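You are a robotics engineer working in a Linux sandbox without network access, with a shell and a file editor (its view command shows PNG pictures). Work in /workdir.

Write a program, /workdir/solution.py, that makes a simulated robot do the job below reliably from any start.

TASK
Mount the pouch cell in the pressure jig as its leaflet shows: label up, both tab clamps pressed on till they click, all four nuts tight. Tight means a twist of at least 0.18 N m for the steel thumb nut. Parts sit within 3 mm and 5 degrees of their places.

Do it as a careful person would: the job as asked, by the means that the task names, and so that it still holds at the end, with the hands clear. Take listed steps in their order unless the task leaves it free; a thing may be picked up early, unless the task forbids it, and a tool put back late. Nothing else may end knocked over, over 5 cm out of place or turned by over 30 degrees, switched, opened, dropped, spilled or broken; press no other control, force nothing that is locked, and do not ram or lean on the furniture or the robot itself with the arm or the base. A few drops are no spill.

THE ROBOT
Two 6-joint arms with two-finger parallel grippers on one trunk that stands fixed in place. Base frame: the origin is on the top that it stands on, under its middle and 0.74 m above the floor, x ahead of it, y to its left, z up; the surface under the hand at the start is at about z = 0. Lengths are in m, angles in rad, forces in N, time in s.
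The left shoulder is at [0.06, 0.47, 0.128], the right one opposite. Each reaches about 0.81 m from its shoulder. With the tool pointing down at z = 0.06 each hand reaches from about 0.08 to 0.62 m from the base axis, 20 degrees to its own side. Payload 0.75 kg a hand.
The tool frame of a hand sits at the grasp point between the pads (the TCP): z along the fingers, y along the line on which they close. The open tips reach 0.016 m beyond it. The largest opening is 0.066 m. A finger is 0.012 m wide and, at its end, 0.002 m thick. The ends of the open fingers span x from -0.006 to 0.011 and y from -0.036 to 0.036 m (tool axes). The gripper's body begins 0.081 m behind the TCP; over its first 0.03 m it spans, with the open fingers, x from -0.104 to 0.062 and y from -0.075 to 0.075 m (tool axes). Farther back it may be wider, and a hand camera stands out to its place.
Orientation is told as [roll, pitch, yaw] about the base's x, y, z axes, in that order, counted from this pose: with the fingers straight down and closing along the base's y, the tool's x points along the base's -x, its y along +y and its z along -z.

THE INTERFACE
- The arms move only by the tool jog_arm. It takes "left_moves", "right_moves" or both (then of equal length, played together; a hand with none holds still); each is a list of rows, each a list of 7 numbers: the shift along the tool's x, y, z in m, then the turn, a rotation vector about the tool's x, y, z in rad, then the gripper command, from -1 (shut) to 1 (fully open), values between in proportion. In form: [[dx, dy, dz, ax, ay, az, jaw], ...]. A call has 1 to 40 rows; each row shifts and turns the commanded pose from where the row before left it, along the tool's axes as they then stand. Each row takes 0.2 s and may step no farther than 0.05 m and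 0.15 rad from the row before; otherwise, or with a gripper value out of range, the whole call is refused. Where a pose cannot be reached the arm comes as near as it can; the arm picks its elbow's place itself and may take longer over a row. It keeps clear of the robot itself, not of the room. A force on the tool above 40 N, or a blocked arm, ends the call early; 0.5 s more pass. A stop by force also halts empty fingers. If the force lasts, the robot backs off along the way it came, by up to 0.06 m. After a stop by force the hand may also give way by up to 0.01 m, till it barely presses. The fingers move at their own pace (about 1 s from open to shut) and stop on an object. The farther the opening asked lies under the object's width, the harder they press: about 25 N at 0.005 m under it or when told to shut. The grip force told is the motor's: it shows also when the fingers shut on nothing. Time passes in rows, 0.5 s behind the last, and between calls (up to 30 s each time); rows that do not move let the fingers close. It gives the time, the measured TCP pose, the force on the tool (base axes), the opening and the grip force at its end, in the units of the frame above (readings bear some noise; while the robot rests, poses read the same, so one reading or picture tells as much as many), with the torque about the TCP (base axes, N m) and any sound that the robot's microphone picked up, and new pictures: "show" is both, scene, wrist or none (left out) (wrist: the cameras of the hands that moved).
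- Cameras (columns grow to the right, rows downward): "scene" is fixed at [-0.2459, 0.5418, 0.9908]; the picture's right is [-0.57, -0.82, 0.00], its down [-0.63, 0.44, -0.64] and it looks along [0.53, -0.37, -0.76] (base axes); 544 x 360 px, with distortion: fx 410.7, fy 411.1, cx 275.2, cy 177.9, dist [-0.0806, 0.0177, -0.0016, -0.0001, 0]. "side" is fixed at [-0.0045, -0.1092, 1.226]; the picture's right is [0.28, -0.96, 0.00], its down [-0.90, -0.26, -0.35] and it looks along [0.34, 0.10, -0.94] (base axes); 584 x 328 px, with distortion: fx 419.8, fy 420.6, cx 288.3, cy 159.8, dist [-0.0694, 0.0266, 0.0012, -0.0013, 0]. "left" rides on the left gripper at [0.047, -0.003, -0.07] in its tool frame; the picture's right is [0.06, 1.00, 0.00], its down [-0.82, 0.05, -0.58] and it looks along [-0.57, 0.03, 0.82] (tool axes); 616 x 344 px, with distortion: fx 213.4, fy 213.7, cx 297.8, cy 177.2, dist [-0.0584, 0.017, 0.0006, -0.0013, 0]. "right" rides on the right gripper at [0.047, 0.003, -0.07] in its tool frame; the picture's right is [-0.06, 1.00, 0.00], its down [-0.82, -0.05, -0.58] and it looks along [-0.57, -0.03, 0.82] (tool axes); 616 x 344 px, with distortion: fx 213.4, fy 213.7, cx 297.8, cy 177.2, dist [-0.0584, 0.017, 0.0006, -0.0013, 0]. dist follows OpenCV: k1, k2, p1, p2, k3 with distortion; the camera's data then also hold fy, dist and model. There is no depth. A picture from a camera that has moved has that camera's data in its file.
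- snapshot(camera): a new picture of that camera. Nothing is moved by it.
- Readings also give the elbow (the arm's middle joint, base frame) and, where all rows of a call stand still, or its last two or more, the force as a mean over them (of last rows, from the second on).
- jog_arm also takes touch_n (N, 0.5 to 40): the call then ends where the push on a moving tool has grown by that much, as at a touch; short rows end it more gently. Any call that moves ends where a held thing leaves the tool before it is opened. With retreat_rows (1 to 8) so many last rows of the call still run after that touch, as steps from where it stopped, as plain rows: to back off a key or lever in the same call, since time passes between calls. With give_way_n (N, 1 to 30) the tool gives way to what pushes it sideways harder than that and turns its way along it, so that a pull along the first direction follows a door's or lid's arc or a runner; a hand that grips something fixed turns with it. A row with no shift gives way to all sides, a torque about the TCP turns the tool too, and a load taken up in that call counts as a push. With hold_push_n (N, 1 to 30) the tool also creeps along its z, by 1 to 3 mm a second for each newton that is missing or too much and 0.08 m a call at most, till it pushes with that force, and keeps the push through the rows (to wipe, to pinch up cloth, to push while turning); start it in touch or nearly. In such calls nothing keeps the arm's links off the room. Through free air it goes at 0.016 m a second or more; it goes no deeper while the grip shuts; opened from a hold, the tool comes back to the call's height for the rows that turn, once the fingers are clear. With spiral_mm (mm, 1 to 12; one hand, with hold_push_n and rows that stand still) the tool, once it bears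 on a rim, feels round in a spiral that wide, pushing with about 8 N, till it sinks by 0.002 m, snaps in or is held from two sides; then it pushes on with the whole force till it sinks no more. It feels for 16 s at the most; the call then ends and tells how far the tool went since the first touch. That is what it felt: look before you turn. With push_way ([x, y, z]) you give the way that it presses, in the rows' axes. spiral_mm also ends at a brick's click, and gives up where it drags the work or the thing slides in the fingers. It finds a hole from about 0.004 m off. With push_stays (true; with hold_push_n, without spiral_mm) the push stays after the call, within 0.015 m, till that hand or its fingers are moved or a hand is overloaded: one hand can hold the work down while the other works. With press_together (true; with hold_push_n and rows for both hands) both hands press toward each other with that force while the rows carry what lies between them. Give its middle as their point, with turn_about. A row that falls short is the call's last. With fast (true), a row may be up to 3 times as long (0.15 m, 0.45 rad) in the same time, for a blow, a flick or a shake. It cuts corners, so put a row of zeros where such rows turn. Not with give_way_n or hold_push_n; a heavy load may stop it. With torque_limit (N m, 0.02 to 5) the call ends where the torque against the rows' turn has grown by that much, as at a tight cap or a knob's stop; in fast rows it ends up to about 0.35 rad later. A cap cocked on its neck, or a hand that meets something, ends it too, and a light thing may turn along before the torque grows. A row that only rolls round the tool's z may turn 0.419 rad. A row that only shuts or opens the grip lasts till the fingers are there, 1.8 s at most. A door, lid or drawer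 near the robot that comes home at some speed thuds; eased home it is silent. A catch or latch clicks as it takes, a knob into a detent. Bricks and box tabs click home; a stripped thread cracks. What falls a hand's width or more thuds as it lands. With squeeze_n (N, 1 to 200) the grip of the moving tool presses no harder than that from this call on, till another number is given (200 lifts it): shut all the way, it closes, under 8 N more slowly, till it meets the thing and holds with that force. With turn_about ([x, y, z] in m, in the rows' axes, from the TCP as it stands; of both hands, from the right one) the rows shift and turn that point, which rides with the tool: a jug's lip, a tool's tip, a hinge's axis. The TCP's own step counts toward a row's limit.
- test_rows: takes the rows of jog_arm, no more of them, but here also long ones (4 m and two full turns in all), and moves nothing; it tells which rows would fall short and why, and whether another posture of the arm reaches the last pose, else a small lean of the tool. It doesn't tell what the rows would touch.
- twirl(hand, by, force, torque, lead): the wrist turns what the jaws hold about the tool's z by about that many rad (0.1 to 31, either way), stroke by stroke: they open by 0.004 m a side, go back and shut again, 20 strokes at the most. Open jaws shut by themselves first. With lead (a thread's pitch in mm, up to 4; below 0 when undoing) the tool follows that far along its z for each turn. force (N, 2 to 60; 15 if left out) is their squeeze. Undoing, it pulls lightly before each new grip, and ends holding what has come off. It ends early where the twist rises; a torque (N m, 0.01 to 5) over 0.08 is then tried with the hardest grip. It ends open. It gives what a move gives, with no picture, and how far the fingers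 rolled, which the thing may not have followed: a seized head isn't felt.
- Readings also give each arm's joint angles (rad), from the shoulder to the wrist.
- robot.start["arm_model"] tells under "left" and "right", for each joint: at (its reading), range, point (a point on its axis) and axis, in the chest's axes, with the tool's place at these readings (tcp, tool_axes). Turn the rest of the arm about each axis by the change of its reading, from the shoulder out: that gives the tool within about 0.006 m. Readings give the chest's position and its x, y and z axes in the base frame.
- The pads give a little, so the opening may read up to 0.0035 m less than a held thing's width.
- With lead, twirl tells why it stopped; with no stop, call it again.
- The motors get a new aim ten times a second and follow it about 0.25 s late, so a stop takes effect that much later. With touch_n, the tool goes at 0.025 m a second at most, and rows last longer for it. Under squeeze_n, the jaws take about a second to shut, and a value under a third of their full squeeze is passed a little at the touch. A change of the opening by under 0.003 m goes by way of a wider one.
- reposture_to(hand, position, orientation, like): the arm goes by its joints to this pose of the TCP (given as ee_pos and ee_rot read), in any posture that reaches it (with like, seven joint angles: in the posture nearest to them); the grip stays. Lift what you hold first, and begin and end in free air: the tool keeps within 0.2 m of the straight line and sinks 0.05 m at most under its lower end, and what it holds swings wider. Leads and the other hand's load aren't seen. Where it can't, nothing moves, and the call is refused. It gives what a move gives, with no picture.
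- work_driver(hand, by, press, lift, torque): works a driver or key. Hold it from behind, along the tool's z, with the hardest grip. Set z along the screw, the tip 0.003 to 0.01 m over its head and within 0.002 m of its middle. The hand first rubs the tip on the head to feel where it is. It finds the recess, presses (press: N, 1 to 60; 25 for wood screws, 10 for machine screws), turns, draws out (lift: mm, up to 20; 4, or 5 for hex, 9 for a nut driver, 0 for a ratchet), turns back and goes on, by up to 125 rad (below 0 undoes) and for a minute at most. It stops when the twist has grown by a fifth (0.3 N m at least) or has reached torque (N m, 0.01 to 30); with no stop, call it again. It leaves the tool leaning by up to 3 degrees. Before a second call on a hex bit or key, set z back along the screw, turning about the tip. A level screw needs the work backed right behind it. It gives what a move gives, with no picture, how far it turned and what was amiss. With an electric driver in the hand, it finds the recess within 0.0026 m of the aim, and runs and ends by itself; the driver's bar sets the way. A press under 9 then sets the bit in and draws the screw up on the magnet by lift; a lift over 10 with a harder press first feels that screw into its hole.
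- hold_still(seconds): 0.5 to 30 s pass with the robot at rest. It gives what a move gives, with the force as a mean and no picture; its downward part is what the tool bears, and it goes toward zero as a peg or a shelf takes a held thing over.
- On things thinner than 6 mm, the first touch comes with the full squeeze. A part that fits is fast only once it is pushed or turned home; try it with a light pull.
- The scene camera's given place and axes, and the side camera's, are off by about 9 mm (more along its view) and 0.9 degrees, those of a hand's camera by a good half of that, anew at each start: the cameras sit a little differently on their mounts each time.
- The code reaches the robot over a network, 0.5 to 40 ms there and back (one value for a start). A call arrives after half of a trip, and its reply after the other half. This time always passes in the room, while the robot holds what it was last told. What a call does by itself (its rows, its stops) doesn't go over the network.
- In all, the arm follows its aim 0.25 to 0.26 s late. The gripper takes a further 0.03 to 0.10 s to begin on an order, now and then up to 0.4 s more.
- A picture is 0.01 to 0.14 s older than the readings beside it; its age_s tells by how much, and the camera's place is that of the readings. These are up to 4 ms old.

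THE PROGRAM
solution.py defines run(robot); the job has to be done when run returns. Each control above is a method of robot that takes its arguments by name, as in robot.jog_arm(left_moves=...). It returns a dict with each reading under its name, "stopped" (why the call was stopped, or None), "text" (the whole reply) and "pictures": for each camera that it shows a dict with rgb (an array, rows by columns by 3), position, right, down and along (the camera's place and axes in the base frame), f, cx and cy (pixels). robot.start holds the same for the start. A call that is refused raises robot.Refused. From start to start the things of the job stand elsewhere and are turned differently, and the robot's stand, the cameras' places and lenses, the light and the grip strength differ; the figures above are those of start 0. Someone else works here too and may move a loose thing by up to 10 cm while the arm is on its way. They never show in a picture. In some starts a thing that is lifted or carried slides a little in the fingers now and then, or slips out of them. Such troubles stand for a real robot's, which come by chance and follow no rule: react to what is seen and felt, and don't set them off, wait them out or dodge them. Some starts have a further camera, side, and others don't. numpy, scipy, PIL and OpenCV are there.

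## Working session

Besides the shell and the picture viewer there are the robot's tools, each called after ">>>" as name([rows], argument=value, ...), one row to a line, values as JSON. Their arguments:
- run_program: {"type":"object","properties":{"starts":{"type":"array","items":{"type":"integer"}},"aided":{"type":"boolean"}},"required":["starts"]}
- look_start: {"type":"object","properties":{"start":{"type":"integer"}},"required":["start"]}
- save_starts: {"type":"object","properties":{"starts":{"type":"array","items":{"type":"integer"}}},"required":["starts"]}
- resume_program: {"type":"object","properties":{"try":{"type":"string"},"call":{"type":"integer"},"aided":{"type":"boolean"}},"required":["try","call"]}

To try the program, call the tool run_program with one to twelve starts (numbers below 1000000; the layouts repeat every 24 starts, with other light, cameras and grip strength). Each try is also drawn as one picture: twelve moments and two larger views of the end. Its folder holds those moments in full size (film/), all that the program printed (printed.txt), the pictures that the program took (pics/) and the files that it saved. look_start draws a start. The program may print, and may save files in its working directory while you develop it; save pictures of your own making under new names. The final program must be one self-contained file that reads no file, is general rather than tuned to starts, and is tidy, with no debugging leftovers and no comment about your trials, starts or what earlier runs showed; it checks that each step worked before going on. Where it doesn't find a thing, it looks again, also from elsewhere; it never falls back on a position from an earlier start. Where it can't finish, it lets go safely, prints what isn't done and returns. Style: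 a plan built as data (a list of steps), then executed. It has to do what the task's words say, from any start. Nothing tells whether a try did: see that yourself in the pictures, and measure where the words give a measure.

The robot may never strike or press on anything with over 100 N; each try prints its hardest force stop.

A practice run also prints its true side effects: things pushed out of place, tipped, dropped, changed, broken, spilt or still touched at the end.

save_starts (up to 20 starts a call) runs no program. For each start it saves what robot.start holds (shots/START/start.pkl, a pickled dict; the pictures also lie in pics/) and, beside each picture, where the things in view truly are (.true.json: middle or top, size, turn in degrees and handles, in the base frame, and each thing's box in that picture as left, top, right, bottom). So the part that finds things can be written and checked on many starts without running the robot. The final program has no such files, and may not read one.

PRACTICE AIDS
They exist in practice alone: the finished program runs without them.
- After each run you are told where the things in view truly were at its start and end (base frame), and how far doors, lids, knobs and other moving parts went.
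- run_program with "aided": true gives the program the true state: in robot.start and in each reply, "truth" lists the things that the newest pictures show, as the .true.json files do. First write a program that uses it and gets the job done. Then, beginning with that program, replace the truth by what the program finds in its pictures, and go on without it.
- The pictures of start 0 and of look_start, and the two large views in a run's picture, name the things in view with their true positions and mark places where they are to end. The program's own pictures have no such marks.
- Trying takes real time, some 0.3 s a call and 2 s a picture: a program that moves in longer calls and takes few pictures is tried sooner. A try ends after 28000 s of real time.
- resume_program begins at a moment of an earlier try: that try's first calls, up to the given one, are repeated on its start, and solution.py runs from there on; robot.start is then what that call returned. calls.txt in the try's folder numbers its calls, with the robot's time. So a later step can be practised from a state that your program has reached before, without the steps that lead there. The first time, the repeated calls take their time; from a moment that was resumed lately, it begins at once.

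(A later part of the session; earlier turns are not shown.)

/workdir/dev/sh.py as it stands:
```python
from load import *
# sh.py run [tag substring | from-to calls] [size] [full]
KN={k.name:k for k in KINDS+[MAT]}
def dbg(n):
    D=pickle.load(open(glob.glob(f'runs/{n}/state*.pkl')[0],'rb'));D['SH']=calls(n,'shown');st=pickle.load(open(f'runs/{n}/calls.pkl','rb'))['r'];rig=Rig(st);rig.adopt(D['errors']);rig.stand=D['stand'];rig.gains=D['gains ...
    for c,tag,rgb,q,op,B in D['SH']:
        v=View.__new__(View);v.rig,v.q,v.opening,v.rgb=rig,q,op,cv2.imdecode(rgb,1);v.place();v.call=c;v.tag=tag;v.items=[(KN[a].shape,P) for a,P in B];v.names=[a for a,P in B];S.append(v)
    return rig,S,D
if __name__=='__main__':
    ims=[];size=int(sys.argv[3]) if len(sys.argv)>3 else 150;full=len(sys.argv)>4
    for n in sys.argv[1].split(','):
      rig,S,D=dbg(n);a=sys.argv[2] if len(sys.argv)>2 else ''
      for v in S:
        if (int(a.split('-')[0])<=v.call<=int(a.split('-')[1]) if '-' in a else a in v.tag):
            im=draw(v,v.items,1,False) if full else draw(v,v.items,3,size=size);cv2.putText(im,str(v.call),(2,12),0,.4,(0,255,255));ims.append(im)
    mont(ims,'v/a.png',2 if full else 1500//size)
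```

>>> run_program(starts=[120,121,122,123,124,125,126,127,128,129,130,131])

```text
start 120: the program ran to its end; ended at 1332 s after 847 calls; force stops 0; side effects: none; picture: runs/039_start120/film.png
truly, at the start (base frame, m): jig base middle [0.307, 0.212, 0.056], turned 14.0 degrees; silicone pad middle [0.108, 0.233, 0.004], turned -144.0 degrees; silicone pad middle [0.156, 0.364, 0.004], turned -3.0 degrees; pouch cell middle [0.4, 0.422, 0.011], turned -37.0 degrees; pressure plate middle [0.475, 0.28, 0.02], turned -90.0 degrees; black top plate middle [0.475, 0.12, 0.021], turned -90.0 degrees; blue spring middle [0.336, 0.089, 0.021], turned -14.0 degrees; blue spring middle [0.174, 0.188, 0.015], turned -28.0 degrees; blue spring middle [0.274, 0.09, 0.021], turned -112.0 degrees; blue spring middle [0.419, -0.055, 0.021], turned -92.0 degrees; black tab clamp middle [0.535, 0.018, 0.016], turned 38.0 degrees; red tab clamp middle [0.299, 0.422, 0.016], turned -95.0 degrees; steel thumb nut middle [0.071, 0.107, 0.007], turned 79.0 degrees; steel thumb nut middle [0.134, 0.13, 0.007], turned 98.0 degrees; steel thumb nut middle [0.117, -0.058, 0.007], turned 43.0 degrees; steel thumb nut middle [0.505, -0.058, 0.013], turned 144.0 degrees
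truly, at the end (base frame, m): jig base middle [0.305, 0.214, 0.056], turned 13.0 degrees; silicone pad middle [0.3, 0.236, 0.044], turned -167.0 degrees; silicone pad middle [0.301, 0.236, 0.026], turned 13.0 degrees; pouch cell middle [0.305, 0.219, 0.035], turned 14.0 degrees; pressure plate middle [0.3, 0.236, 0.061], turned -167.0 degrees; black top plate middle [0.3, 0.236, 0.1], turned -166.0 degrees; blue spring middle [0.355, 0.218, 0.071], turned 20.0 degrees; blue spring middle [0.341, 0.277, 0.07], turned -10.0 degrees; blue spring middle [0.258, 0.196, 0.071], turned -128.0 degrees; blue spring middle [0.245, 0.253, 0.07], turned -108.0 degrees; black tab clamp middle [0.301, 0.166, 0.041], turned 13.0 degrees; red tab clamp middle [0.332, 0.173, 0.041], turned 14.0 degrees; steel thumb nut middle [0.356, 0.218, 0.1], turned 133.0 degrees; steel thumb nut middle [0.245, 0.254, 0.1], turned 139.0 degrees; steel thumb nut middle [0.259, 0.195, 0.1], turned 74.0 degrees; steel thumb nut middle [0.342, 0.277, 0.1], turned -180.0 degrees
All four nuts resist a twist of 0.24 N m.
The cell is mounted.

start 121: the program ran to its end; ended at 1604 s after 1009 calls; force stops 0; side effects: none; picture: runs/039_start121/film.png
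truly, at the start (base frame, m): jig base middle [0.231, 0.228, 0.056], turned -142.0 degrees; silicone pad middle [0.239, 0.37, 0.01], turned -90.0 degrees; silicone pad middle [0.25, 0.457, 0.01], turned -172.0 degrees; pouch cell middle [0.486, 0.359, 0.011], turned -71.0 degrees; pressure plate middle [0.442, 0.242, 0.02], turned 176.0 degrees; black top plate middle [0.475, 0.12, 0.021], turned -90.0 degrees; blue spring middle [0.258, -0.034, 0.021], turned -111.0 degrees; blue spring middle [0.165, -0.139, 0.015], turned 87.0 degrees; blue spring middle [0.437, -0.043, 0.021], turned -92.0 degrees; blue spring middle [0.221, -0.054, 0.021], turned 122.0 degrees; black tab clamp middle [0.335, 0.08, 0.016], turned -162.0 degrees; red tab clamp middle [0.343, 0.456, 0.016], turned 29.0 degrees; steel thumb nut middle [0.353, 0.357, 0.013], turned 97.0 degrees; steel thumb nut middle [0.398, 0.019, 0.013], turned -167.0 degrees; steel thumb nut middle [0.533, -0.062, 0.013], turned 95.0 degrees; steel thumb nut middle [0.386, 0.085, 0.013], turned -23.0 degrees
truly, at the end (base frame, m): jig base middle [0.231, 0.228, 0.056], turned -143.0 degrees; silicone pad middle [0.244, 0.21, 0.025], turned -143.0 degrees; silicone pad middle [0.245, 0.21, 0.043], turned -143.0 degrees; pouch cell middle [0.234, 0.225, 0.034], turned -143.0 degrees; pressure plate middle [0.245, 0.21, 0.061], turned -143.0 degrees; black top plate middle [0.245, 0.21, 0.1], turned -143.0 degrees; blue spring middle [0.223, 0.156, 0.07], turned -60.0 degrees; blue spring middle [0.266, 0.264, 0.07], turned 120.0 degrees; blue spring middle [0.303, 0.217, 0.07], turned -106.0 degrees; blue spring middle [0.187, 0.204, 0.07], turned 90.0 degrees; black tab clamp middle [0.216, 0.274, 0.041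], turned -143.0 degrees; red tab clamp middle [0.191, 0.255, 0.041], turned -141.0 degrees; steel thumb nut middle [0.266, 0.264, 0.1], turned -15.0 degrees; steel thumb nut middle [0.223, 0.156, 0.1], turned 103.0 degrees; steel thumb nut middle [0.303, 0.216, 0.1], turned -137.0 degrees; steel thumb nut middle [0.187, 0.203, 0.1], turned 174.0 degrees
All four nuts resist a twist of 0.22 N m.
The cell is mounted.

start 122: the program ran to its end; ended at 1488 s after 878 calls; force stops 0; side effects: none; picture: runs/039_start122/film.png
truly, at the start (base frame, m): jig base middle [0.297, 0.21, 0.056], turned -90.0 degrees; silicone pad middle [0.124, 0.134, 0.004], turned -18.0 degrees; silicone pad middle [0.275, 0.469, 0.01], turned 69.0 degrees; pouch cell middle [0.41, 0.414, 0.011], turned 11.0 degrees; pressure plate middle [0.476, 0.237, 0.02], turned 73.0 degrees; black top plate middle [0.487, 0.099, 0.021], turned 2.0 degrees; blue spring middle [0.288, 0.366, 0.021], turned -23.0 degrees; blue spring middle [0.131, 0.309, 0.015], turned 138.0 degrees; blue spring middle [0.308, 0.301, 0.021], turned -171.0 degrees; blue spring middle [0.269, 0.107, 0.021], turned -144.0 degrees; black tab clamp middle [0.328, 0.081, 0.016], turned -124.0 degrees; red tab clamp middle [0.245, 0.305, 0.016], turned -62.0 degrees; steel thumb nut middle [0.164, 0.211, 0.007], turned 131.0 degrees; steel thumb nut middle [0.555, -0.072, 0.007], turned 141.0 degrees; steel thumb nut middle [0.205, 0.024, 0.011], turned 21.0 degrees; steel thumb nut middle [0.395, -0.026, 0.013], turned 77.0 degrees
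truly, at the end (base frame, m): jig base middle [0.296, 0.212, 0.056], turned -89.0 degrees; silicone pad middle [0.318, 0.212, 0.025], turned 91.0 degrees; silicone pad middle [0.319, 0.212, 0.043], turned 91.0 degrees; pouch cell middle [0.3, 0.212, 0.034], turned -90.0 degrees; pressure plate middle [0.319, 0.213, 0.061], turned 91.0 degrees; black top plate middle [0.319, 0.212, 0.1], turned -90.0 degrees; blue spring middle [0.289, 0.162, 0.07], turned -23.0 degrees; blue spring middle [0.349, 0.163, 0.07], turned -159.0 degrees; blue spring middle [0.288, 0.262, 0.07], turned -124.0 degrees; black tab clamp middle [0.25, 0.228, 0.041], turned -89.0 degrees; red tab clamp middle [0.25, 0.196, 0.041], turned -89.0 degrees; steel thumb nut middle [0.349, 0.162, 0.1], turned 87.0 degrees; steel thumb nut middle [0.289, 0.162, 0.1], turned -15.0 degrees; steel thumb nut middle [0.348, 0.262, 0.1], turned -90.0 degrees; steel thumb nut middle [0.288, 0.262, 0.1], turned 15.0 degrees; jig kit board middle [0.375, 0.21, 0.01], turned -90.0 degrees
All four nuts resist a twist of 0.23 N m.
The cell is mounted.

start 123: the program ran to its end; ended at 1602 s after 976 calls; force stops 0; side effects: none; picture: runs/039_start123/film.png
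truly, at the start (base frame, m): jig base middle [0.288, 0.202, 0.056], turned -180.0 degrees; silicone pad middle [0.235, 0.359, 0.01], turned -11.0 degrees; silicone pad middle [0.243, 0.454, 0.01], turned -54.0 degrees; pouch cell middle [0.371, 0.354, 0.011], turned -2.0 degrees; pressure plate middle [0.475, 0.28, 0.02], turned -90.0 degrees; black top plate middle [0.475, 0.12, 0.021], turned -90.0 degrees; blue spring middle [0.225, 0.057, 0.021], turned 79.0 degrees; blue spring middle [0.284, -0.076, 0.021], turned -77.0 degrees; blue spring middle [0.475, -0.089, 0.015], turned 150.0 degrees; blue spring middle [0.113, -0.019, 0.015], turned 98.0 degrees; black tab clamp middle [0.406, 0.104, 0.016], turned -142.0 degrees; red tab clamp middle [0.555, 0.17, 0.01], turned 168.0 degrees; steel thumb nut middle [0.181, 0.227, 0.007], turned -95.0 degrees; steel thumb nut middle [0.041, 0.083, 0.007], turned -121.0 degrees; steel thumb nut middle [0.384, -0.033, 0.013], turned -88.0 degrees; steel thumb nut middle [0.117, 0.199, 0.007], turned 104.0 degrees
truly, at the end (base frame, m): jig base middle [0.288, 0.202, 0.056], turned 180.0 degrees; silicone pad middle [0.288, 0.181, 0.025], turned 0.0 degrees; silicone pad middle [0.288, 0.18, 0.043], turned 180.0 degrees; pouch cell middle [0.288, 0.198, 0.034], turned 180.0 degrees; pressure plate middle [0.288, 0.179, 0.061], turned 180.0 degrees; black top plate middle [0.287, 0.18, 0.1], turned 179.0 degrees; blue spring middle [0.338, 0.21, 0.07], turned 68.0 degrees; blue spring middle [0.239, 0.21, 0.07], turned -52.0 degrees; blue spring middle [0.338, 0.149, 0.07], turned 170.0 degrees; blue spring middle [0.238, 0.15, 0.07], turned 94.0 degrees; black tab clamp middle [0.304, 0.248, 0.041], turned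 180.0 degrees; red tab clamp middle [0.272, 0.249, 0.041], turned 180.0 degrees; steel thumb nut middle [0.238, 0.21, 0.1], turned -84.0 degrees; steel thumb nut middle [0.238, 0.15, 0.1], turned 67.0 degrees; steel thumb nut middle [0.338, 0.21, 0.1], turned -169.0 degrees; steel thumb nut middle [0.338, 0.15, 0.1], turned 20.0 degrees
All four nuts resist a twist of 0.23 N m.
The cell is mounted.

start 124: the program ran to its end; ended at 1636 s after 1027 calls; force stops 0; side effects: none; picture: runs/039_start124/film.png
truly, at the start (base frame, m): jig base middle [0.3, 0.208, 0.056], turned 167.0 degrees; silicone pad middle [0.129, 0.176, 0.004], turned 170.0 degrees; silicone pad middle [0.27, 0.44, 0.01], turned -90.0 degrees; pouch cell middle [0.371, 0.434, 0.011], turned -119.0 degrees; pressure plate middle [0.475, 0.28, 0.02], turned -90.0 degrees; black top plate middle [0.482, 0.077, 0.021], turned -179.0 degrees; blue spring middle [0.107, 0.313, 0.015], turned 110.0 degrees; blue spring middle [0.177, 0.07, 0.015], turned 118.0 degrees; blue spring middle [0.359, -0.042, 0.021], turned -136.0 degrees; blue spring middle [0.42, -0.014, 0.021], turned -139.0 degrees; black tab clamp middle [0.507, -0.099, 0.014], turned 154.0 degrees; red tab clamp middle [0.531, 0.449, 0.016], turned 149.0 degrees; steel thumb nut middle [0.269, -0.034, 0.013], turned 178.0 degrees; steel thumb nut middle [0.269, 0.057, 0.013], turned -110.0 degrees; steel thumb nut middle [0.363, 0.076, 0.013], turned 35.0 degrees; steel thumb nut middle [0.204, -0.007, 0.01], turned 135.0 degrees
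truly, at the end (base frame, m): jig base middle [0.299, 0.209, 0.056], turned 166.0 degrees; silicone pad middle [0.294, 0.188, 0.025], turned 165.0 degrees; silicone pad middle [0.293, 0.187, 0.043], turned 166.0 degrees; pouch cell middle [0.298, 0.204, 0.034], turned 165.0 degrees; pressure plate middle [0.293, 0.187, 0.061], turned 166.0 degrees; black top plate middle [0.294, 0.187, 0.1], turned 166.0 degrees; blue spring middle [0.237, 0.17, 0.07], turned 97.0 degrees; blue spring middle [0.35, 0.203, 0.07], turned 143.0 degrees; blue spring middle [0.253, 0.228, 0.07], turned -128.0 degrees; blue spring middle [0.335, 0.145, 0.07], turned -173.0 degrees; black tab clamp middle [0.326, 0.25, 0.041], turned 166.0 degrees; red tab clamp middle [0.295, 0.258, 0.041], turned 167.0 degrees; steel thumb nut middle [0.237, 0.171, 0.1], turned 152.0 degrees; steel thumb nut middle [0.349, 0.204, 0.1], turned -114.0 degrees; steel thumb nut middle [0.252, 0.229, 0.1], turned -85.0 degrees; steel thumb nut middle [0.334, 0.146, 0.1], turned 21.0 degrees
screw on nut 3: the arm did not get through: stopped in row 7 (left hand): the held thing left the tool; the commanded pose is now the measured one
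All four nuts resist a twist of 0.23 N m.
The cell is mounted.

start 125: the program ran to its end; ended at 1575 s after 972 calls; force stops 0; side effects: none; picture: runs/039_start125/film.png
truly, at the start (base frame, m): jig base middle [0.297, 0.21, 0.056], turned -90.0 degrees; silicone pad middle [0.135, 0.352, 0.004], turned -4.0 degrees; silicone pad middle [0.27, 0.44, 0.01], turned -90.0 degrees; pouch cell middle [0.393, 0.453, 0.011], turned 65.0 degrees; pressure plate middle [0.459, 0.271, 0.02], turned -169.0 degrees; black top plate middle [0.475, 0.12, 0.021], turned -90.0 degrees; blue spring middle [0.126, 0.172, 0.015], turned 17.0 degrees; blue spring middle [0.215, -0.094, 0.015], turned 159.0 degrees; blue spring middle [0.408, 0.122, 0.021], turned 123.0 degrees; blue spring middle [0.281, -0.062, 0.021], turned -177.0 degrees; black tab clamp middle [0.192, 0.115, 0.014], turned 81.0 degrees; red tab clamp middle [0.498, 0.419, 0.016], turned -76.0 degrees; steel thumb nut middle [0.554, -0.041, 0.007], turned 101.0 degrees; steel thumb nut middle [0.17, 0.18, 0.007], turned 163.0 degrees; steel thumb nut middle [0.297, 0.312, 0.013], turned -23.0 degrees; steel thumb nut middle [0.358, -0.038, 0.013], turned -163.0 degrees
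truly, at the end (base frame, m): jig base middle [0.298, 0.21, 0.056], turned -91.0 degrees; silicone pad middle [0.32, 0.209, 0.025], turned 89.0 degrees; silicone pad middle [0.32, 0.209, 0.043], turned -91.0 degrees; pouch cell middle [0.302, 0.21, 0.034], turned -91.0 degrees; pressure plate middle [0.321, 0.21, 0.061], turned 89.0 degrees; black top plate middle [0.321, 0.21, 0.1], turned -91.0 degrees; blue spring middle [0.291, 0.26, 0.07], turned 114.0 degrees; blue spring middle [0.349, 0.16, 0.07], turned -159.0 degrees; blue spring middle [0.351, 0.26, 0.07], turned 66.0 degrees; blue spring middle [0.29, 0.16, 0.07], turned 144.0 degrees; black tab clamp middle [0.252, 0.227, 0.041], turned -91.0 degrees; red tab clamp middle [0.252, 0.195, 0.041], turned -91.0 degrees; steel thumb nut middle [0.351, 0.259, 0.1], turned 48.0 degrees; steel thumb nut middle [0.29, 0.16, 0.1], turned 98.0 degrees; steel thumb nut middle [0.349, 0.159, 0.1], turned -52.0 degrees; steel thumb nut middle [0.291, 0.26, 0.1], turned 115.0 degrees
screw on nut 2: the thumb nut is no longer where it was
All four nuts resist a twist of 0.23 N m.
The cell is mounted.

start 126: the program ran to its end; ended at 1612 s after 996 calls; force stops 0; side effects: none; picture: runs/039_start126/film.png
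truly, at the start (base frame, m): jig base middle [0.271, 0.173, 0.056], turned -90.0 degrees; silicone pad middle [0.189, 0.364, 0.008], turned 171.0 degrees; silicone pad middle [0.251, 0.442, 0.01], turned 175.0 degrees; pouch cell middle [0.353, 0.346, 0.011], turned 180.0 degrees; pressure plate middle [0.475, 0.28, 0.02], turned -90.0 degrees; black top plate middle [0.475, 0.12, 0.021], turned -90.0 degrees; blue spring middle [0.245, 0.335, 0.021], turned 168.0 degrees; blue spring middle [0.21, -0.096, 0.007], turned 163.0 degrees; blue spring middle [0.17, 0.186, 0.015], turned -156.0 degrees; blue spring middle [0.497, -0.077, 0.021], turned 109.0 degrees; black tab clamp middle [0.633, -0.031, 0.01], turned 57.0 degrees; red tab clamp middle [0.55, 0.359, 0.01], turned -154.0 degrees; steel thumb nut middle [0.091, 0.239, 0.007], turned -93.0 degrees; steel thumb nut middle [0.368, -0.067, 0.013], turned -77.0 degrees; steel thumb nut middle [0.397, 0.245, 0.013], turned 173.0 degrees; steel thumb nut middle [0.118, 0.052, 0.007], turned 79.0 degrees
truly, at the end (base frame, m): jig base middle [0.27, 0.174, 0.056], turned -90.0 degrees; silicone pad middle [0.292, 0.174, 0.025], turned 90.0 degrees; silicone pad middle [0.293, 0.173, 0.043], turned -90.0 degrees; pouch cell middle [0.275, 0.174, 0.034], turned -89.0 degrees; pressure plate middle [0.293, 0.174, 0.061], turned -90.0 degrees; black top plate middle [0.293, 0.174, 0.1], turned -90.0 degrees; blue spring middle [0.263, 0.224, 0.07], turned 159.0 degrees; blue spring middle [0.323, 0.224, 0.07], turned -82.0 degrees; blue spring middle [0.323, 0.124, 0.07], turned 168.0 degrees; blue spring middle [0.263, 0.124, 0.07], turned 125.0 degrees; black tab clamp middle [0.224, 0.19, 0.041], turned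 -90.0 degrees; red tab clamp middle [0.224, 0.158, 0.041], turned -89.0 degrees; steel thumb nut middle [0.323, 0.124, 0.1], turned -148.0 degrees; steel thumb nut middle [0.323, 0.224, 0.1], turned 169.0 degrees; steel thumb nut middle [0.263, 0.224, 0.1], turned 59.0 degrees; steel thumb nut middle [0.263, 0.124, 0.1], turned 2.0 degrees
All four nuts resist a twist of 0.23 N m.
The cell is mounted.

start 127: the program ran to its end; ended at 2120 s after 1371 calls; force stops 0; side effects: none; picture: runs/039_start127/film.png
truly, at the start (base frame, m): jig base middle [0.297, 0.21, 0.056], turned -90.0 degrees; silicone pad middle [0.356, 0.428, 0.01], turned -41.0 degrees; silicone pad middle [0.257, 0.318, 0.01], turned 89.0 degrees; pouch cell middle [0.118, 0.238, 0.005], turned -87.0 degrees; pressure plate middle [0.455, 0.31, 0.02], turned -6.0 degrees; black top plate middle [0.491, 0.146, 0.021], turned 45.0 degrees; blue spring middle [0.191, -0.036, 0.015], turned -37.0 degrees; blue spring middle [0.196, 0.144, 0.015], turned -89.0 degrees; blue spring middle [0.314, -0.066, 0.021], turned 76.0 degrees; blue spring middle [0.216, 0.076, 0.021], turned -96.0 degrees; black tab clamp middle [0.397, -0.09, 0.01], turned 111.0 degrees; red tab clamp middle [0.489, 0.402, 0.016], turned -78.0 degrees; steel thumb nut middle [0.305, 0.115, 0.013], turned -4.0 degrees; steel thumb nut middle [0.085, 0.012, 0.007], turned 40.0 degrees; steel thumb nut middle [0.266, 0.045, 0.013], turned -98.0 degrees; steel thumb nut middle [0.402, 0.02, 0.013], turned 163.0 degrees
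truly, at the end (base frame, m): jig base middle [0.3, 0.211, 0.056], turned -93.0 degrees; silicone pad middle [0.322, 0.21, 0.044], turned -93.0 degrees; silicone pad middle [0.322, 0.211, 0.026], turned 87.0 degrees; pouch cell middle [0.304, 0.211, 0.035], turned -93.0 degrees; pressure plate middle [0.323, 0.21, 0.061], turned -93.0 degrees; black top plate middle [0.323, 0.209, 0.1], turned 86.0 degrees; blue spring middle [0.355, 0.258, 0.07], turned -52.0 degrees; blue spring middle [0.29, 0.162, 0.071], turned 108.0 degrees; blue spring middle [0.349, 0.158, 0.07], turned -72.0 degrees; black tab clamp middle [0.255, 0.23, 0.041], turned -94.0 degrees; red tab clamp middle [0.253, 0.198, 0.041], turned -93.0 degrees; steel thumb nut middle [0.29, 0.162, 0.1], turned -13.0 degrees; steel thumb nut middle [0.355, 0.258, 0.1], turned -84.0 degrees; steel thumb nut middle [0.296, 0.262, 0.1], turned -153.0 degrees; steel thumb nut middle [0.35, 0.158, 0.1], turned -162.0 degrees; grey t-shirt middle [0.37, -0.468, 0.03], its own corners (two of the hem, then the upper outer ends) [[0.424, -0.538, 0.005], [0.407, -0.556, 0.006], [0.341, -0.51, 0.005], [0.358, -0.532, 0.005]], the middle of its top edge [0.337, -0.41, 0.032], 14% lying open
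press on the black clamp: the black tab clamp is no longer where it was
screw on nut 1: the arm did not get through: stopped in row 8 (left hand): the held thing left the tool; the commanded pose is now the measured one
screw on nut 4: the arm did not get through: stopped in row 5 (left hand): the held thing left the tool; the commanded pose is now the measured one
tighten the nuts crosswise: the hand comes down on something
tighten the nuts crosswise: the hand comes down on something
tighten the nuts crosswise: the hand comes down on something
tighten the nuts crosswise: the hand comes down on something
tighten the nuts crosswise: the hand comes down on something
tighten the nuts crosswise: the hand comes down on something
tighten the nuts crosswise: the hand comes down on something
Not done: tighten the nuts crosswise; see that both clamps hold

start 128: the program ran to its end; ended at 1921 s after 1204 calls; force stops 0; side effects: none; picture: runs/039_start128/film.png
truly, at the start (base frame, m): jig base middle [0.196, 0.199, 0.053], turned -3.0 degrees; silicone pad middle [0.098, 0.335, 0.004], turned -156.0 degrees; silicone pad middle [0.362, 0.315, 0.01], turned 154.0 degrees; pouch cell middle [0.375, 0.46, 0.011], turned 86.0 degrees; pressure plate middle [0.457, 0.315, 0.02], turned 92.0 degrees; black top plate middle [0.475, 0.12, 0.021], turned -90.0 degrees; blue spring middle [0.31, 0.063, 0.021], turned 59.0 degrees; blue spring middle [0.41, 0.199, 0.021], turned 115.0 degrees; blue spring middle [0.24, 0.296, 0.021], turned -78.0 degrees; blue spring middle [0.557, -0.067, 0.015], turned -56.0 degrees; black tab clamp middle [0.216, -0.035, 0.016], turned 13.0 degrees; red tab clamp middle [0.498, 0.419, 0.017], turned 147.0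 degrees; steel thumb nut middle [0.506, -0.069, 0.013], turned -159.0 degrees; steel thumb nut middle [0.384, 0.114, 0.013], turned 110.0 degrees; steel thumb nut middle [0.192, 0.062, 0.007], turned -27.0 degrees; steel thumb nut middle [0.302, 0.015, 0.013], turned 17.0 degrees
truly, at the end (base frame, m): jig base middle [0.194, 0.198, 0.053], turned -5.0 degrees; silicone pad middle [0.197, 0.22, 0.023], turned 176.0 degrees; silicone pad middle [0.196, 0.221, 0.04], turned -4.0 degrees; pouch cell middle [0.195, 0.202, 0.032], turned -5.0 degrees; pressure plate middle [0.194, 0.22, 0.058], turned -5.0 degrees; black top plate middle [0.193, 0.221, 0.097], turned 176.0 degrees; blue spring middle [0.241, 0.187, 0.071], turned 88.0 degrees; blue spring middle [0.246, 0.247, 0.07], turned 108.0 degrees; blue spring middle [0.142, 0.195, 0.065], turned -77.0 degrees; blue spring middle [0.147, 0.254, 0.064], turned 60.0 degrees; black tab clamp middle [0.175, 0.153, 0.037], turned -5.0 degrees; red tab clamp middle [0.207, 0.151, 0.039], turned -2.0 degrees; steel thumb nut middle [0.146, 0.254, 0.094], turned -16.0 degrees; steel thumb nut middle [0.24, 0.187, 0.101], turned 92.0 degrees; steel thumb nut middle [0.245, 0.246, 0.1], turned -100.0 degrees; steel thumb nut middle [0.141, 0.194, 0.095], turned -85.0 degrees
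lay in the lower pad: the hand comes down on something
press on the red clamp: the red tab clamp does not sit on its place
put on spring 4: the spring is no longer where it was
All four nuts resist a twist of 0.22 N m.
The cell is mounted.

start 129: the program ran to its end; ended at 1486 s after 916 calls; force stops 0; side effects: none; picture: runs/039_start129/film.png
truly, at the start (base frame, m): jig base middle [0.298, 0.21, 0.056], turned -90.0 degrees; silicone pad middle [0.19, 0.428, 0.008], turned -172.0 degrees; silicone pad middle [0.309, 0.441, 0.01], turned 99.0 degrees; pouch cell middle [0.176, 0.211, 0.005], turned 4.0 degrees; pressure plate middle [0.491, 0.345, 0.02], turned 88.0 degrees; black top plate middle [0.475, 0.12, 0.021], turned -90.0 degrees; blue spring middle [0.563, 0.175, 0.007], turned 92.0 degrees; blue spring middle [0.163, 0.11, 0.015], turned -40.0 degrees; blue spring middle [0.537, -0.058, 0.021], turned -92.0 degrees; blue spring middle [0.408, -0.095, 0.007], turned 0.0 degrees; black tab clamp middle [0.208, -0.028, 0.013], turned -66.0 degrees; red tab clamp middle [0.387, 0.383, 0.016], turned -68.0 degrees; steel thumb nut middle [0.526, 0.02, 0.013], turned -123.0 degrees; steel thumb nut middle [0.272, -0.072, 0.013], turned -47.0 degrees; steel thumb nut middle [0.191, 0.316, 0.007], turned -174.0 degrees; steel thumb nut middle [0.411, -0.005, 0.013], turned 83.0 degrees
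truly, at the end (base frame, m): jig base middle [0.297, 0.21, 0.056], turned -91.0 degrees; silicone pad middle [0.32, 0.21, 0.025], turned 89.0 degrees; silicone pad middle [0.32, 0.21, 0.043], turned 90.0 degrees; pouch cell middle [0.302, 0.21, 0.034], turned -90.0 degrees; pressure plate middle [0.32, 0.211, 0.061], turned 89.0 degrees; black top plate middle [0.32, 0.211, 0.1], turned -91.0 degrees; blue spring middle [0.29, 0.161, 0.07], turned 67.0 degrees; blue spring middle [0.291, 0.261, 0.07], turned -8.0 degrees; blue spring middle [0.35, 0.16, 0.07], turned -157.0 degrees; blue spring middle [0.351, 0.26, 0.07], turned 178.0 degrees; black tab clamp middle [0.251, 0.227, 0.041], turned -90.0 degrees; red tab clamp middle [0.251, 0.195, 0.041], turned -90.0 degrees; steel thumb nut middle [0.35, 0.26, 0.1], turned 139.0 degrees; steel thumb nut middle [0.29, 0.26, 0.1], turned -91.0 degrees; steel thumb nut middle [0.289, 0.16, 0.1], turned 53.0 degrees; steel thumb nut middle [0.349, 0.16, 0.1], turned 134.0 degrees
screw on nut 1: the hand comes down on something
All four nuts resist a twist of 0.23 N m.
The cell is mounted.

start 130: the program ran to its end; ended at 1390 s after 842 calls; force stops 0; side effects: none; picture: runs/039_start130/film.png
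truly, at the start (base frame, m): jig base middle [0.297, 0.21, 0.056], turned -90.0 degrees; silicone pad middle [0.259, 0.39, 0.01], turned -156.0 degrees; silicone pad middle [0.127, 0.325, 0.004], turned 163.0 degrees; pouch cell middle [0.359, 0.409, 0.011], turned -49.0 degrees; pressure plate middle [0.47, 0.254, 0.02], turned -15.0 degrees; black top plate middle [0.475, 0.12, 0.021], turned -90.0 degrees; blue spring middle [0.292, -0.095, 0.007], turned -178.0 degrees; blue spring middle [0.192, 0.026, 0.015], turned -57.0 degrees; blue spring middle [0.401, -0.047, 0.021], turned 38.0 degrees; blue spring middle [0.299, 0.12, 0.021], turned 115.0 degrees; black tab clamp middle [0.403, 0.081, 0.016], turned -91.0 degrees; red tab clamp middle [0.508, 0.34, 0.016], turned 85.0 degrees; steel thumb nut middle [0.35, 0.063, 0.013], turned -157.0 degrees; steel thumb nut middle [0.288, 0.005, 0.013], turned -117.0 degrees; steel thumb nut middle [0.343, 0.317, 0.013], turned -87.0 degrees; steel thumb nut middle [0.158, 0.125, 0.007], turned -134.0 degrees
truly, at the end (base frame, m): jig base middle [0.298, 0.21, 0.056], turned -91.0 degrees; silicone pad middle [0.32, 0.21, 0.044], turned -91.0 degrees; silicone pad middle [0.32, 0.21, 0.026], turned -91.0 degrees; pouch cell middle [0.303, 0.209, 0.035], turned -91.0 degrees; pressure plate middle [0.321, 0.21, 0.061], turned -91.0 degrees; black top plate middle [0.32, 0.21, 0.1], turned -91.0 degrees; blue spring middle [0.351, 0.259, 0.07], turned 66.0 degrees; blue spring middle [0.291, 0.26, 0.07], turned -32.0 degrees; blue spring middle [0.291, 0.16, 0.07], turned 67.0 degrees; blue spring middle [0.35, 0.16, 0.07], turned -24.0 degrees; black tab clamp middle [0.252, 0.226, 0.041], turned -91.0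 degrees; red tab clamp middle [0.252, 0.194, 0.041], turned -90.0 degrees; steel thumb nut middle [0.29, 0.16, 0.1], turned 125.0 degrees; steel thumb nut middle [0.35, 0.159, 0.1], turned -111.0 degrees; steel thumb nut middle [0.291, 0.26, 0.1], turned -94.0 degrees; steel thumb nut middle [0.351, 0.259, 0.1], turned -32.0 degrees
All four nuts resist a twist of 0.24 N m.
The cell is mounted.

start 131: the program ran to its end; ended at 1637 s after 1029 calls; force stops 0; side effects: none; picture: runs/039_start131/film.png
truly, at the start (base frame, m): jig base middle [0.295, 0.195, 0.056], turned 96.0 degrees; silicone pad middle [0.3, 0.067, 0.01], turned 3.0 degrees; silicone pad middle [0.187, 0.425, 0.008], turned -162.0 degrees; pouch cell middle [0.382, 0.455, 0.011], turned -105.0 degrees; pressure plate middle [0.492, 0.271, 0.02], turned 51.0 degrees; black top plate middle [0.475, 0.12, 0.021], turned -90.0 degrees; blue spring middle [0.191, 0.021, 0.015], turned 113.0 degrees; blue spring middle [0.261, -0.013, 0.021], turned -141.0 degrees; blue spring middle [0.428, 0.007, 0.021], turned 129.0 degrees; blue spring middle [0.363, -0.051, 0.021], turned -135.0 degrees; black tab clamp middle [0.477, 0.026, 0.016], turned -44.0 degrees; red tab clamp middle [0.36, 0.332, 0.016], turned -161.0 degrees; steel thumb nut middle [0.145, 0.11, 0.007], turned 66.0 degrees; steel thumb nut middle [0.529, -0.019, 0.013], turned 12.0 degrees; steel thumb nut middle [0.372, -0.007, 0.013], turned -1.0 degrees; steel thumb nut middle [0.504, -0.067, 0.013], turned -116.0 degrees
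truly, at the end (base frame, m): jig base middle [0.295, 0.195, 0.056], turned 96.0 degrees; silicone pad middle [0.274, 0.193, 0.025], turned 96.0 degrees; silicone pad middle [0.274, 0.192, 0.043], turned 96.0 degrees; pouch cell middle [0.291, 0.194, 0.034], turned 96.0 degrees; pressure plate middle [0.273, 0.192, 0.061], turned 96.0 degrees; black top plate middle [0.273, 0.192, 0.1], turned -84.0 degrees; blue spring middle [0.238, 0.239, 0.07], turned -149.0 degrees; blue spring middle [0.297, 0.246, 0.07], turned 118.0 degrees; blue spring middle [0.248, 0.141, 0.07], turned -89.0 degrees; black tab clamp middle [0.343, 0.184, 0.041], turned 96.0 degrees; red tab clamp middle [0.34, 0.216, 0.041], turned 97.0 degrees; steel thumb nut middle [0.238, 0.239, 0.1], turned 5.0 degrees; steel thumb nut middle [0.249, 0.14, 0.1], turned -177.0 degrees; steel thumb nut middle [0.308, 0.146, 0.1], turned -92.0 degrees; steel thumb nut middle [0.298, 0.246, 0.1], turned -141.0 degrees; grey t-shirt middle [0.37, -0.468, 0.03], its own corners (two of the hem, then the upper outer ends) [[0.424, -0.538, 0.005], [0.407, -0.556, 0.006], [0.341, -0.51, 0.005], [0.358, -0.532, 0.005]], the middle of its top edge [0.337, -0.41, 0.032], 14% lying open
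press on the black clamp: the black tab clamp is no longer where it was
All four nuts resist a twist of 0.23 N m.
The cell is mounted.
```

```bash
cd /workdir && ./st 039 | cut -c1-170; grep -n "== tighten" runs/039_start127/log.txt; awk '/== tighten/{f=1} f' runs/039_start127/log.txt | cut -c1-160 | grep -v "^  jig" | head -90
```

```text
## 039_start120 == ALL DONE [846] 1330.5 06:00
## 039_start121 == ALL DONE [1008] 1603.1 06:08
## 039_start122 == ALL DONE [877] 1487.0 06:06
## 039_start123 == ALL DONE [975] 1600.3 06:07
## 039_start124 == ALL DONE [1026] 1634.6 06:09
 screw on nut 3 the held thing left the tool [638] [screw_on, bring, travel, swing]
## 039_start125 == ALL DONE [971] 1573.8 06:07
 screw on nut 2 the thumb nut is no longer where it was [507] [screw_on, take, confirm]
## 039_start126 == ALL DONE [995] 1610.3 06:06
## 039_start127 == tighten the nuts crosswise [794] 1274.8 05:55
 press on the black clamp the black tab clamp is no longer where it was [176] [clip_on, take, confirm]
 screw on nut 1 the held thing left the tool [487] [screw_on, take, glide]
 screw on nut 4 the held thing left the tool [691] [screw_on, set_down, travel, swing]
 tighten the nuts crosswise the hand comes down on something [1049] [tighten, reach_nut, settle]
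 tighten the nuts crosswise the hand comes down on something [1112] [tighten, reach_nut, settle]
 tighten the nuts crosswise the hand comes down on something [1164] [tighten, reach_nut, settle]
## 039_start128 == ALL DONE [1203] 1920.2 06:16
 lay in the lower pad the hand comes down on something [55] [lay_in, take, settle]
 press on the red clamp the red tab clamp does not sit on its place [240] [clip_on, see_home]
 put on spring 4 the spring is no longer where it was [507] [thread_on, take, confirm]
## 039_start129 == ALL DONE [915] 1484.7 06:04
 screw on nut 1 the hand comes down on something [450] [screw_on, take, settle]
## 039_start130 == ALL DONE [841] 1388.6 06:03
## 039_start131 == ALL DONE [1028] 1635.3 06:10
 press on the black clamp the black tab clamp is no longer where it was [155] [clip_on, take, confirm]
466:== tighten the nuts crosswise [794] 1274.8 05:55
== tighten the nuts crosswise [794] 1274.8 05:55
   nut [-0.3  0.   0. ] z 72.8 0.67 [796] []
   settle 1.0 [-0.1 -0.1 -0.2] bias [-0.3  0.6 -0.8]
   nut [-0.3  0.   0.1] z 72.9 0.59 [799] []
   grip 26.5 29.7N [2.8 0.  9.5] [-0.5, 0.1, 0.7]
   turn [-50. -30.] 2.20 of 2.2 lim 0.25 False z 72.80 T 0.060 op 26.5 [3.  0.1 9.1] [2.9, -2.7, 0.5]
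   nut [0.2 0.2 0.6] z 73.4 0.72 [806] []
   settle 1.0 [ 0.7 -0.5  0.3] bias [-0.2  1.  -0.6]
   nut [-0.1 -0.1  0. ] z 72.8 0.67 [810] []
   grip 26.2 29.7N [3.8 0.1 9.9] [1.7, -3.6, 0.2]
   turn [50. 30.] 2.19 of 2.2 lim 0.25 False z 72.80 T 0.100 op 25.2 [ 1.9 -0.5  9.5] [-3.1, 3.4, 0.0]
   nut [0.4 0.2 0.8] z 73.6 0.73 [817] []
   settle 1.0 [-0.2 -0.1  0.4] bias [ 0.1  0.2 -0.5]
   nut [ 0.  -0.   0.2] z 73.0 0.68 [820] []
   grip 26.9 30.1N [ 2.7 -0.1 10.1] [-2.2, 1.4, -0.7]
   turn [ 50. -30.] 2.20 of 2.2 lim 0.25 False z 72.80 T 0.040 op 26.9 [3.1 0.2 9.8] [-2.0, 2.8, 0.3]
   nut [ 0.1  0.6 -1. ] z 71.8 0.57 [827] []
   settle 1.0 [ 0.1  0.4 -0.3] bias [-0.4 -0.1 -0.7]
   nut [ 0.   0.6 -2.5] z 70.3 0.53 [831] []
   grip 26.6 29.8N [ 3.7 -0.1 11.4] [-2.4, 1.9, -0.5]
   turn [-50.  30.] 0.80 of 0.8 lim 0.25 False z 71.05 T 0.010 op 26.6 [ 2.3 -0.9 11.2] [-2.1, 0.0, 1.6]
   nut [-0.2  0.1  0.1] z 72.4 0.69 [838] []
   settle 1.0 [ 0.6 -0.3  0.6] bias [-0.2 -0.  -0.5]
   nut [-0.2  0.   0.1] z 72.5 0.64 [841] []
   grip 25.2 29.1N [ 2.1 -0.  10.4] [2.5, -2.4, -0.1]
   turn [-50. -30.] 1.53 of 1.5 lim 0.25 False z 72.36 T 0.260 op 25.2 [ 2.3  0.2 10. ] [-2.4, 0.8, 0.6]
   nut [0.2 0.  0.4] z 72.8 0.74 [848] []
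   settle 1.0 [0.5 0.  0.3] bias [-0.1 -0.2 -0.9]
   nut [ 0.3 -0.1  0.2] z 72.6 0.68 [851] []
   grip 26.2 29.3N [2.5 0.1 9.9] [4.0, -5.2, 1.2]
   turn [50. 30.] 0.52 of 1.5 lim 0.25 True z 72.36 T -0.010 op 26.0 [ 2.3 -0.   9.7] [0.0, -0.1, -0.2]
   on 0.71 T 0.460 op 26.0 [ 2.3 -0.   9.7] [-4.4, 1.9, 0.4]
   nut [0.4 0.2 0.9] z 73.2 0.76 [859] []
   settle 1.0 [ 0.4 -0.9  0.7] bias [-0.1  0.4 -0.9]
   nut [0.2 0.1 0.3] z 72.7 0.66 [862] []
   grip 26.7 29.9N [ 1.9 -0.1 10.5] [-2.4, 2.4, 0.2]
   turn [ 50. -30.] 1.54 of 1.5 lim 0.25 False z 72.36 T 0.130 op 26.7 [ 2.   0.1 10.1] [-4.1, 2.8, 0.7]
   nut [ 0.1  0.2 -0.9] z 70.0 0.61 [869] []
   settle 1.0 [-0.5  0.5 -0.2] bias [-0.4 -0.6 -0.9]
   nut [ 0.1  0.3 -1.8] z 69.1 0.57 [872] []
   grip 26.8 29.3N [ 3.8 -0.3 11.1] [-4.7, 4.2, 0.2]
   turn [-50.  30.] 0.81 of 0.8 lim 0.25 False z 69.63 T -0.030 op 26.8 [ 3.4 -0.2 11. ] [1.7, -1.3, 5.7]
   nut [-0.4  0.  -0.1] z 72.0 0.65 [879] []
   settle 1.0 [ 0.5 -0.8  0.6] bias [-0.1  0.6 -0.7]
   nut [-0.2  0.1  0.1] z 72.2 0.62 [882] []
   grip 25.4 28.7N [ 2.1  0.2 10.4] [1.6, -2.3, 0.7]
   turn [-50. -30.] 0.17 of 1.1 lim 0.24 True z 72.06 T -0.020 op 25.2 [ 2.1  0.3 10.4] [4.2, -2.8, 3.4]
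   on 0.34 T 0.530 op 25.2 [ 2.   0.3 10.4] [0.2, -1.5, 1.0]
   nut [0.5 0.2 1.1] z 73.2 0.76 [890] []
   settle 1.0 [ 0.1 -0.5  0.4] bias [-0.1  0.1 -1.1]
   nut [0.3 0.1 0.4] z 72.5 0.67 [893] []
   grip 26.5 29.2N [ 2.2 -0.  10.1] [0.6, 0.5, 1.3]
   turn [ 50. -30.] 0.52 of 1.1 lim 0.24 True z 72.06 T -0.250 op 25.1 [ 1.9  0.1 10.1] [3.0, -2.1, 3.2]
   on 0.68 T 0.430 op 25.1 [ 2.1 -0.  10.2] [-3.9, 3.8, -0.7]
   nut [ 0.1 -0.1 -0.6] z 68.9 0.63 [901] []
   settle 1.0 [0.1 0.  1.2] bias [-0.3  0.2 -1.5]
   nut [-0.4 -0.3 -1.2] z 68.3 0.59 [904] []
   grip 26.6 29.5N [ 2.6  0.  11. ] [-1.5, 0.6, 1.6]
   turn [-50.  30.] 0.80 of 0.8 lim 0.24 False z 69.47 T 0.050 op 26.6 [ 2.2 -0.2 11.1] [-0.5, -0.7, 2.8]
   nut [-0.4 -0.2 -0.9] z 68.4 0.65 [911] []
   settle 1.0 [0.2 0.1 1. ] bias [-0.1  0.  -1.5]
   nut [-0.5 -0.1 -1.2] z 68.2 0.60 [914] []
   grip 26.6 29.5N [ 2.7 -0.2 10.9] [-0.9, 1.1, 0.9]
   turn [-50.  30.] 0.81 of 0.8 lim 0.24 False z 69.31 T 0.060 op 26.6 [ 2.1  0.2 11.1] [-1.6, 0.5, 3.0]
   nut [-0.1 -0.2 -0.6] z 68.5 0.67 [921] []
   settle 1.0 [0.7 0.1 1.6] bias [-0.6 -0.1 -1.6]
   nut [-0.3 -0.2 -1. ] z 68.2 0.57 [924] []
   grip 26.6 29.5N [ 2.5 -0.1 11.3] [2.1, -1.6, 3.8]
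   turn [-50.  30.] 0.80 of 0.8 lim 0.24 False z 69.15 T 0.000 op 26.6 [ 1.6 -0.  11.3] [2.3, -2.2, 4.8]
   nut [-0.  -0.3 -0.5] z 68.5 0.68 [931] []
   settle 1.0 [ 0.2 -0.3  1.5] bias [ 0.1  0.1 -1.6]
   nut [-0.2 -0.2 -0.9] z 68.1 0.58 [934] []
   grip 26.8 29.7N [ 2.3 -0.1 11.6] [2.3, -2.1, 2.0]
   turn [-50.  30.] 0.81 of 0.8 lim 0.23 False z 68.99 T -0.020 op 26.8 [ 1.7  0.4 11.4] [1.0, -1.0, 4.8]
   nut [-0.2 -0.3 -0.6] z 68.3 0.68 [941] []
   settle 1.0 [ 0.4 -0.2  1.6] bias [-0.5  0.5 -2.5]
   nut [-0.2 -0.3 -0.8] z 68.0 0.60 [945] []
   grip 26.8 29.3N [ 2.2  0.5 11.5] [2.3, -2.3, 4.3]
   turn [-50.  30.] 0.81 of 0.8 lim 0.23 False z 68.83 T -0.030 op 26.8 [ 1.9  0.3 11.7] [1.5, -1.6, 6.6]
   nut [-0.2 -0.2 -0.6] z 68.1 0.65 [952] []
   settle 1.0 [-0.5 -0.1  1.8] bias [-0.   0.3 -1.7]
   nut [-0.1 -0.2 -0.5] z 68.2 0.59 [955] []
   grip 26.9 29.8N [ 3.3  0.1 11.7] [2.2, -2.2, 1.8]
   turn [-50.  30.] 0.80 of 0.8 lim 0.23 False z 68.67 T 0.050 op 26.9 [ 3.   0.  11.7] [-1.1, 0.9, 4.4]
   nut [ 0.1 -0.3 -0.3] z 68.2 0.64 [962] []
   settle 1.0 [ 0.6 -0.2  1.8] bias [-0.4  0.1 -2.4]
   nut [-0.  -0.2 -0.6] z 67.9 0.58 [966] []
   grip 26.9 29.8N [ 1.6  0.2 12. ] [5.3, -3.1, 4.0]
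   turn [-50.  30.] 0.79 of 0.8 lim 0.22 False z 68.51 T 0.080 op 26.9 [ 1.4  0.2 11.9] [1.1, -2.0, 9.7]
   nut [-0.1 -0.3 -0.4] z 68.0 0.66 [973] []
```

```bash
cd /workdir && awk '/== screw on nut 4/{f=1} /== tighten/{f=0} f' runs/039_start127/log.txt | cut -c1-160 | grep -v "^  jig"; python dev/sh.py 039_start127 670-835 150
```

```text
== screw on nut 4 [673] 1079.2 05:50
 inspect thumb nut [85.6 11.8  9.4] moved [ 0.3 -0.1  0. ] lean 0 score 0.68 [679]
 plan None (0.6, 15)
  confirm [ 0.7  0.4 -0. ] 0.53
  confirm [-0.1 -0.4  0. ] 0.43
   settle 0.9 [ 0.3 -0.3  1. ] bias [-0.5  0.2 -2.2]
  closed 25.9 29.6N
  hold [-0.5 -0.1  0.2] [-0.7  1.5 -0. ] 0.50/0.50 n20 open 25.2 [690]
   STOP [691] stopped in row 5 (left hand): the held thing left the tool; the commanded pose is now the measured one
TROUBLE screw on nut 4 the arm did not get through: stopped in row 5 (left hand): the held thing left the tool; the commanded pose is now the measured one [691]
 inspect thumb nut [142.2 -14.   12.5] moved [-20.4 -24.5   3.7] lean 86 score 0.06 [707]
jig base [(array([297.4, 211.6]), 0.47)]
top plate []
pressure plate []
pouch cell []
silicone pad []
red tab clamp []
spring []
black tab clamp []
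thumb nut [(array([130.9, -22.4]), 0.66)]
 inspect thumb nut [130.9 -22.6   8.8] moved [-0.  -0.2  3.1] lean 0 score 0.56 [750]
 plan 0.2 None
  confirm [0.  0.7 0.1] 0.46
  confirm [0.6 0.1 0. ] 0.31
   settle 0.7 [-0.4 -0.2  0.3] bias [-0.2  0.9 -0.4]
  closed 25.2 28.7N
  hold [ 0.2  0.7 -1.6] [-0.  1.  0.] 0.56/0.56 n20 open 25.2 [759]
  hold [-0.2 -0.4 -0.5] [-1.3  0.4 -0. ] 0.53/0.53 n20 open 25.2 [761]
  bare 0.51
  post [-0.8 -0.7 -0. ] 0.64 [761]
  hold [-0.1  0.2 -0. ] [ 0.5  0.5 -0. ] 0.52/0.52 n20 open 25.2 [763]
   settle 0.7 [ 0.4 -0.4  0.4] bias [-0.5  0.6 -1. ]
   enter [0. 0.] [-0.1  0.2 -0.9] [-2.2, 2.3, -2.8]
   grip 25.2 29.5N [ 2.7 -0.2 10.6] [-2.8, 1.5, -3.4]
   turn [-50.  30.] 2.87 of 2.9 lim 0.12 False z 79.50 T -0.030 op 25.2 [ 2.5 -0.1  8.9] [3.3, -2.2, 0.3]
   back [ 0.8  0.5 -0.1]
   nut [ 2.3  1.2 -0.5] z 78.4 0.29 [769] []
   grip 25.1 29.4N [ 7.1  0.1 10.1] [-2.7, 1.7, 0.3]
   turn [-50.  30.] 5.48 of 5.5 lim 0.12 False z 78.93 T 0.060 op 25.0 [6.  1.7 9.7] [-7.8, 5.0, 0.9]
   back [-0.2  0.2 -0.5]
   nut [ 1.8  1.6 -0.8] z 77.1 0.28 [773] []
   grip 24.9 28.7N [ 3.5 -0.9  9.5] [-1.9, 2.1, 0.3]
   turn [-50.  30.] 5.49 of 5.5 lim 0.12 False z 77.84 T 0.040 op 24.9 [2.2 1.1 9.3] [-1.8, 2.8, -0.3]
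   back [ 0.4 -0.2  0.1]
   nut [ 2.1  0.9 -0.6] z 76.2 0.35 [777] []
   grip 25.0 29.2N [ 3.1 -0.   9.8] [-1.7, 0.5, 0.2]
   turn [-50.  30.] 5.49 of 5.5 lim 0.12 False z 76.75 T 0.040 op 25.0 [2.  1.7 9.5] [2.0, -1.3, 1.2]
   back [ 0.   0.7 -0.2]
   nut [ 1.4  0.9 -0.5] z 75.2 0.35 [781] []
   grip 25.0 29.0N [3.3 0.1 9.6] [3.0, -2.8, 0.4]
   turn [-50.  30.] 5.48 of 5.5 lim 0.12 False z 75.65 T 0.000 op 25.0 [2.9 1.1 9.5] [-2.3, 1.9, -0.7]
   back [-0.5  0.5 -0.6]
   nut [ 1.3  0.7 -0. ] z 74.6 0.32 [785] []
   grip 25.1 29.1N [3.7 0.2 9.6] [-1.7, 1.5, -0.4]
   turn [-50.  30.] 5.49 of 5.5 lim 0.12 False z 74.56 T 0.010 op 25.1 [2.8 1.3 9.2] [1.4, -1.5, 1.9]
   back [ 0.6  0.2 -0.3]
   nut [ 0.9  0.3 -0.8] z 72.7 0.36 [789] []
   grip 25.0 29.3N [2.9 0.4 9.6] [0.7, -0.8, -0.8]
   turn [-50.  30.] 3.39 of 3.4 lim 0.12 False z 73.47 T 0.030 op 25.0 [-0.4  0.3  9.4] [-0.9, 1.7, 1.3]
```

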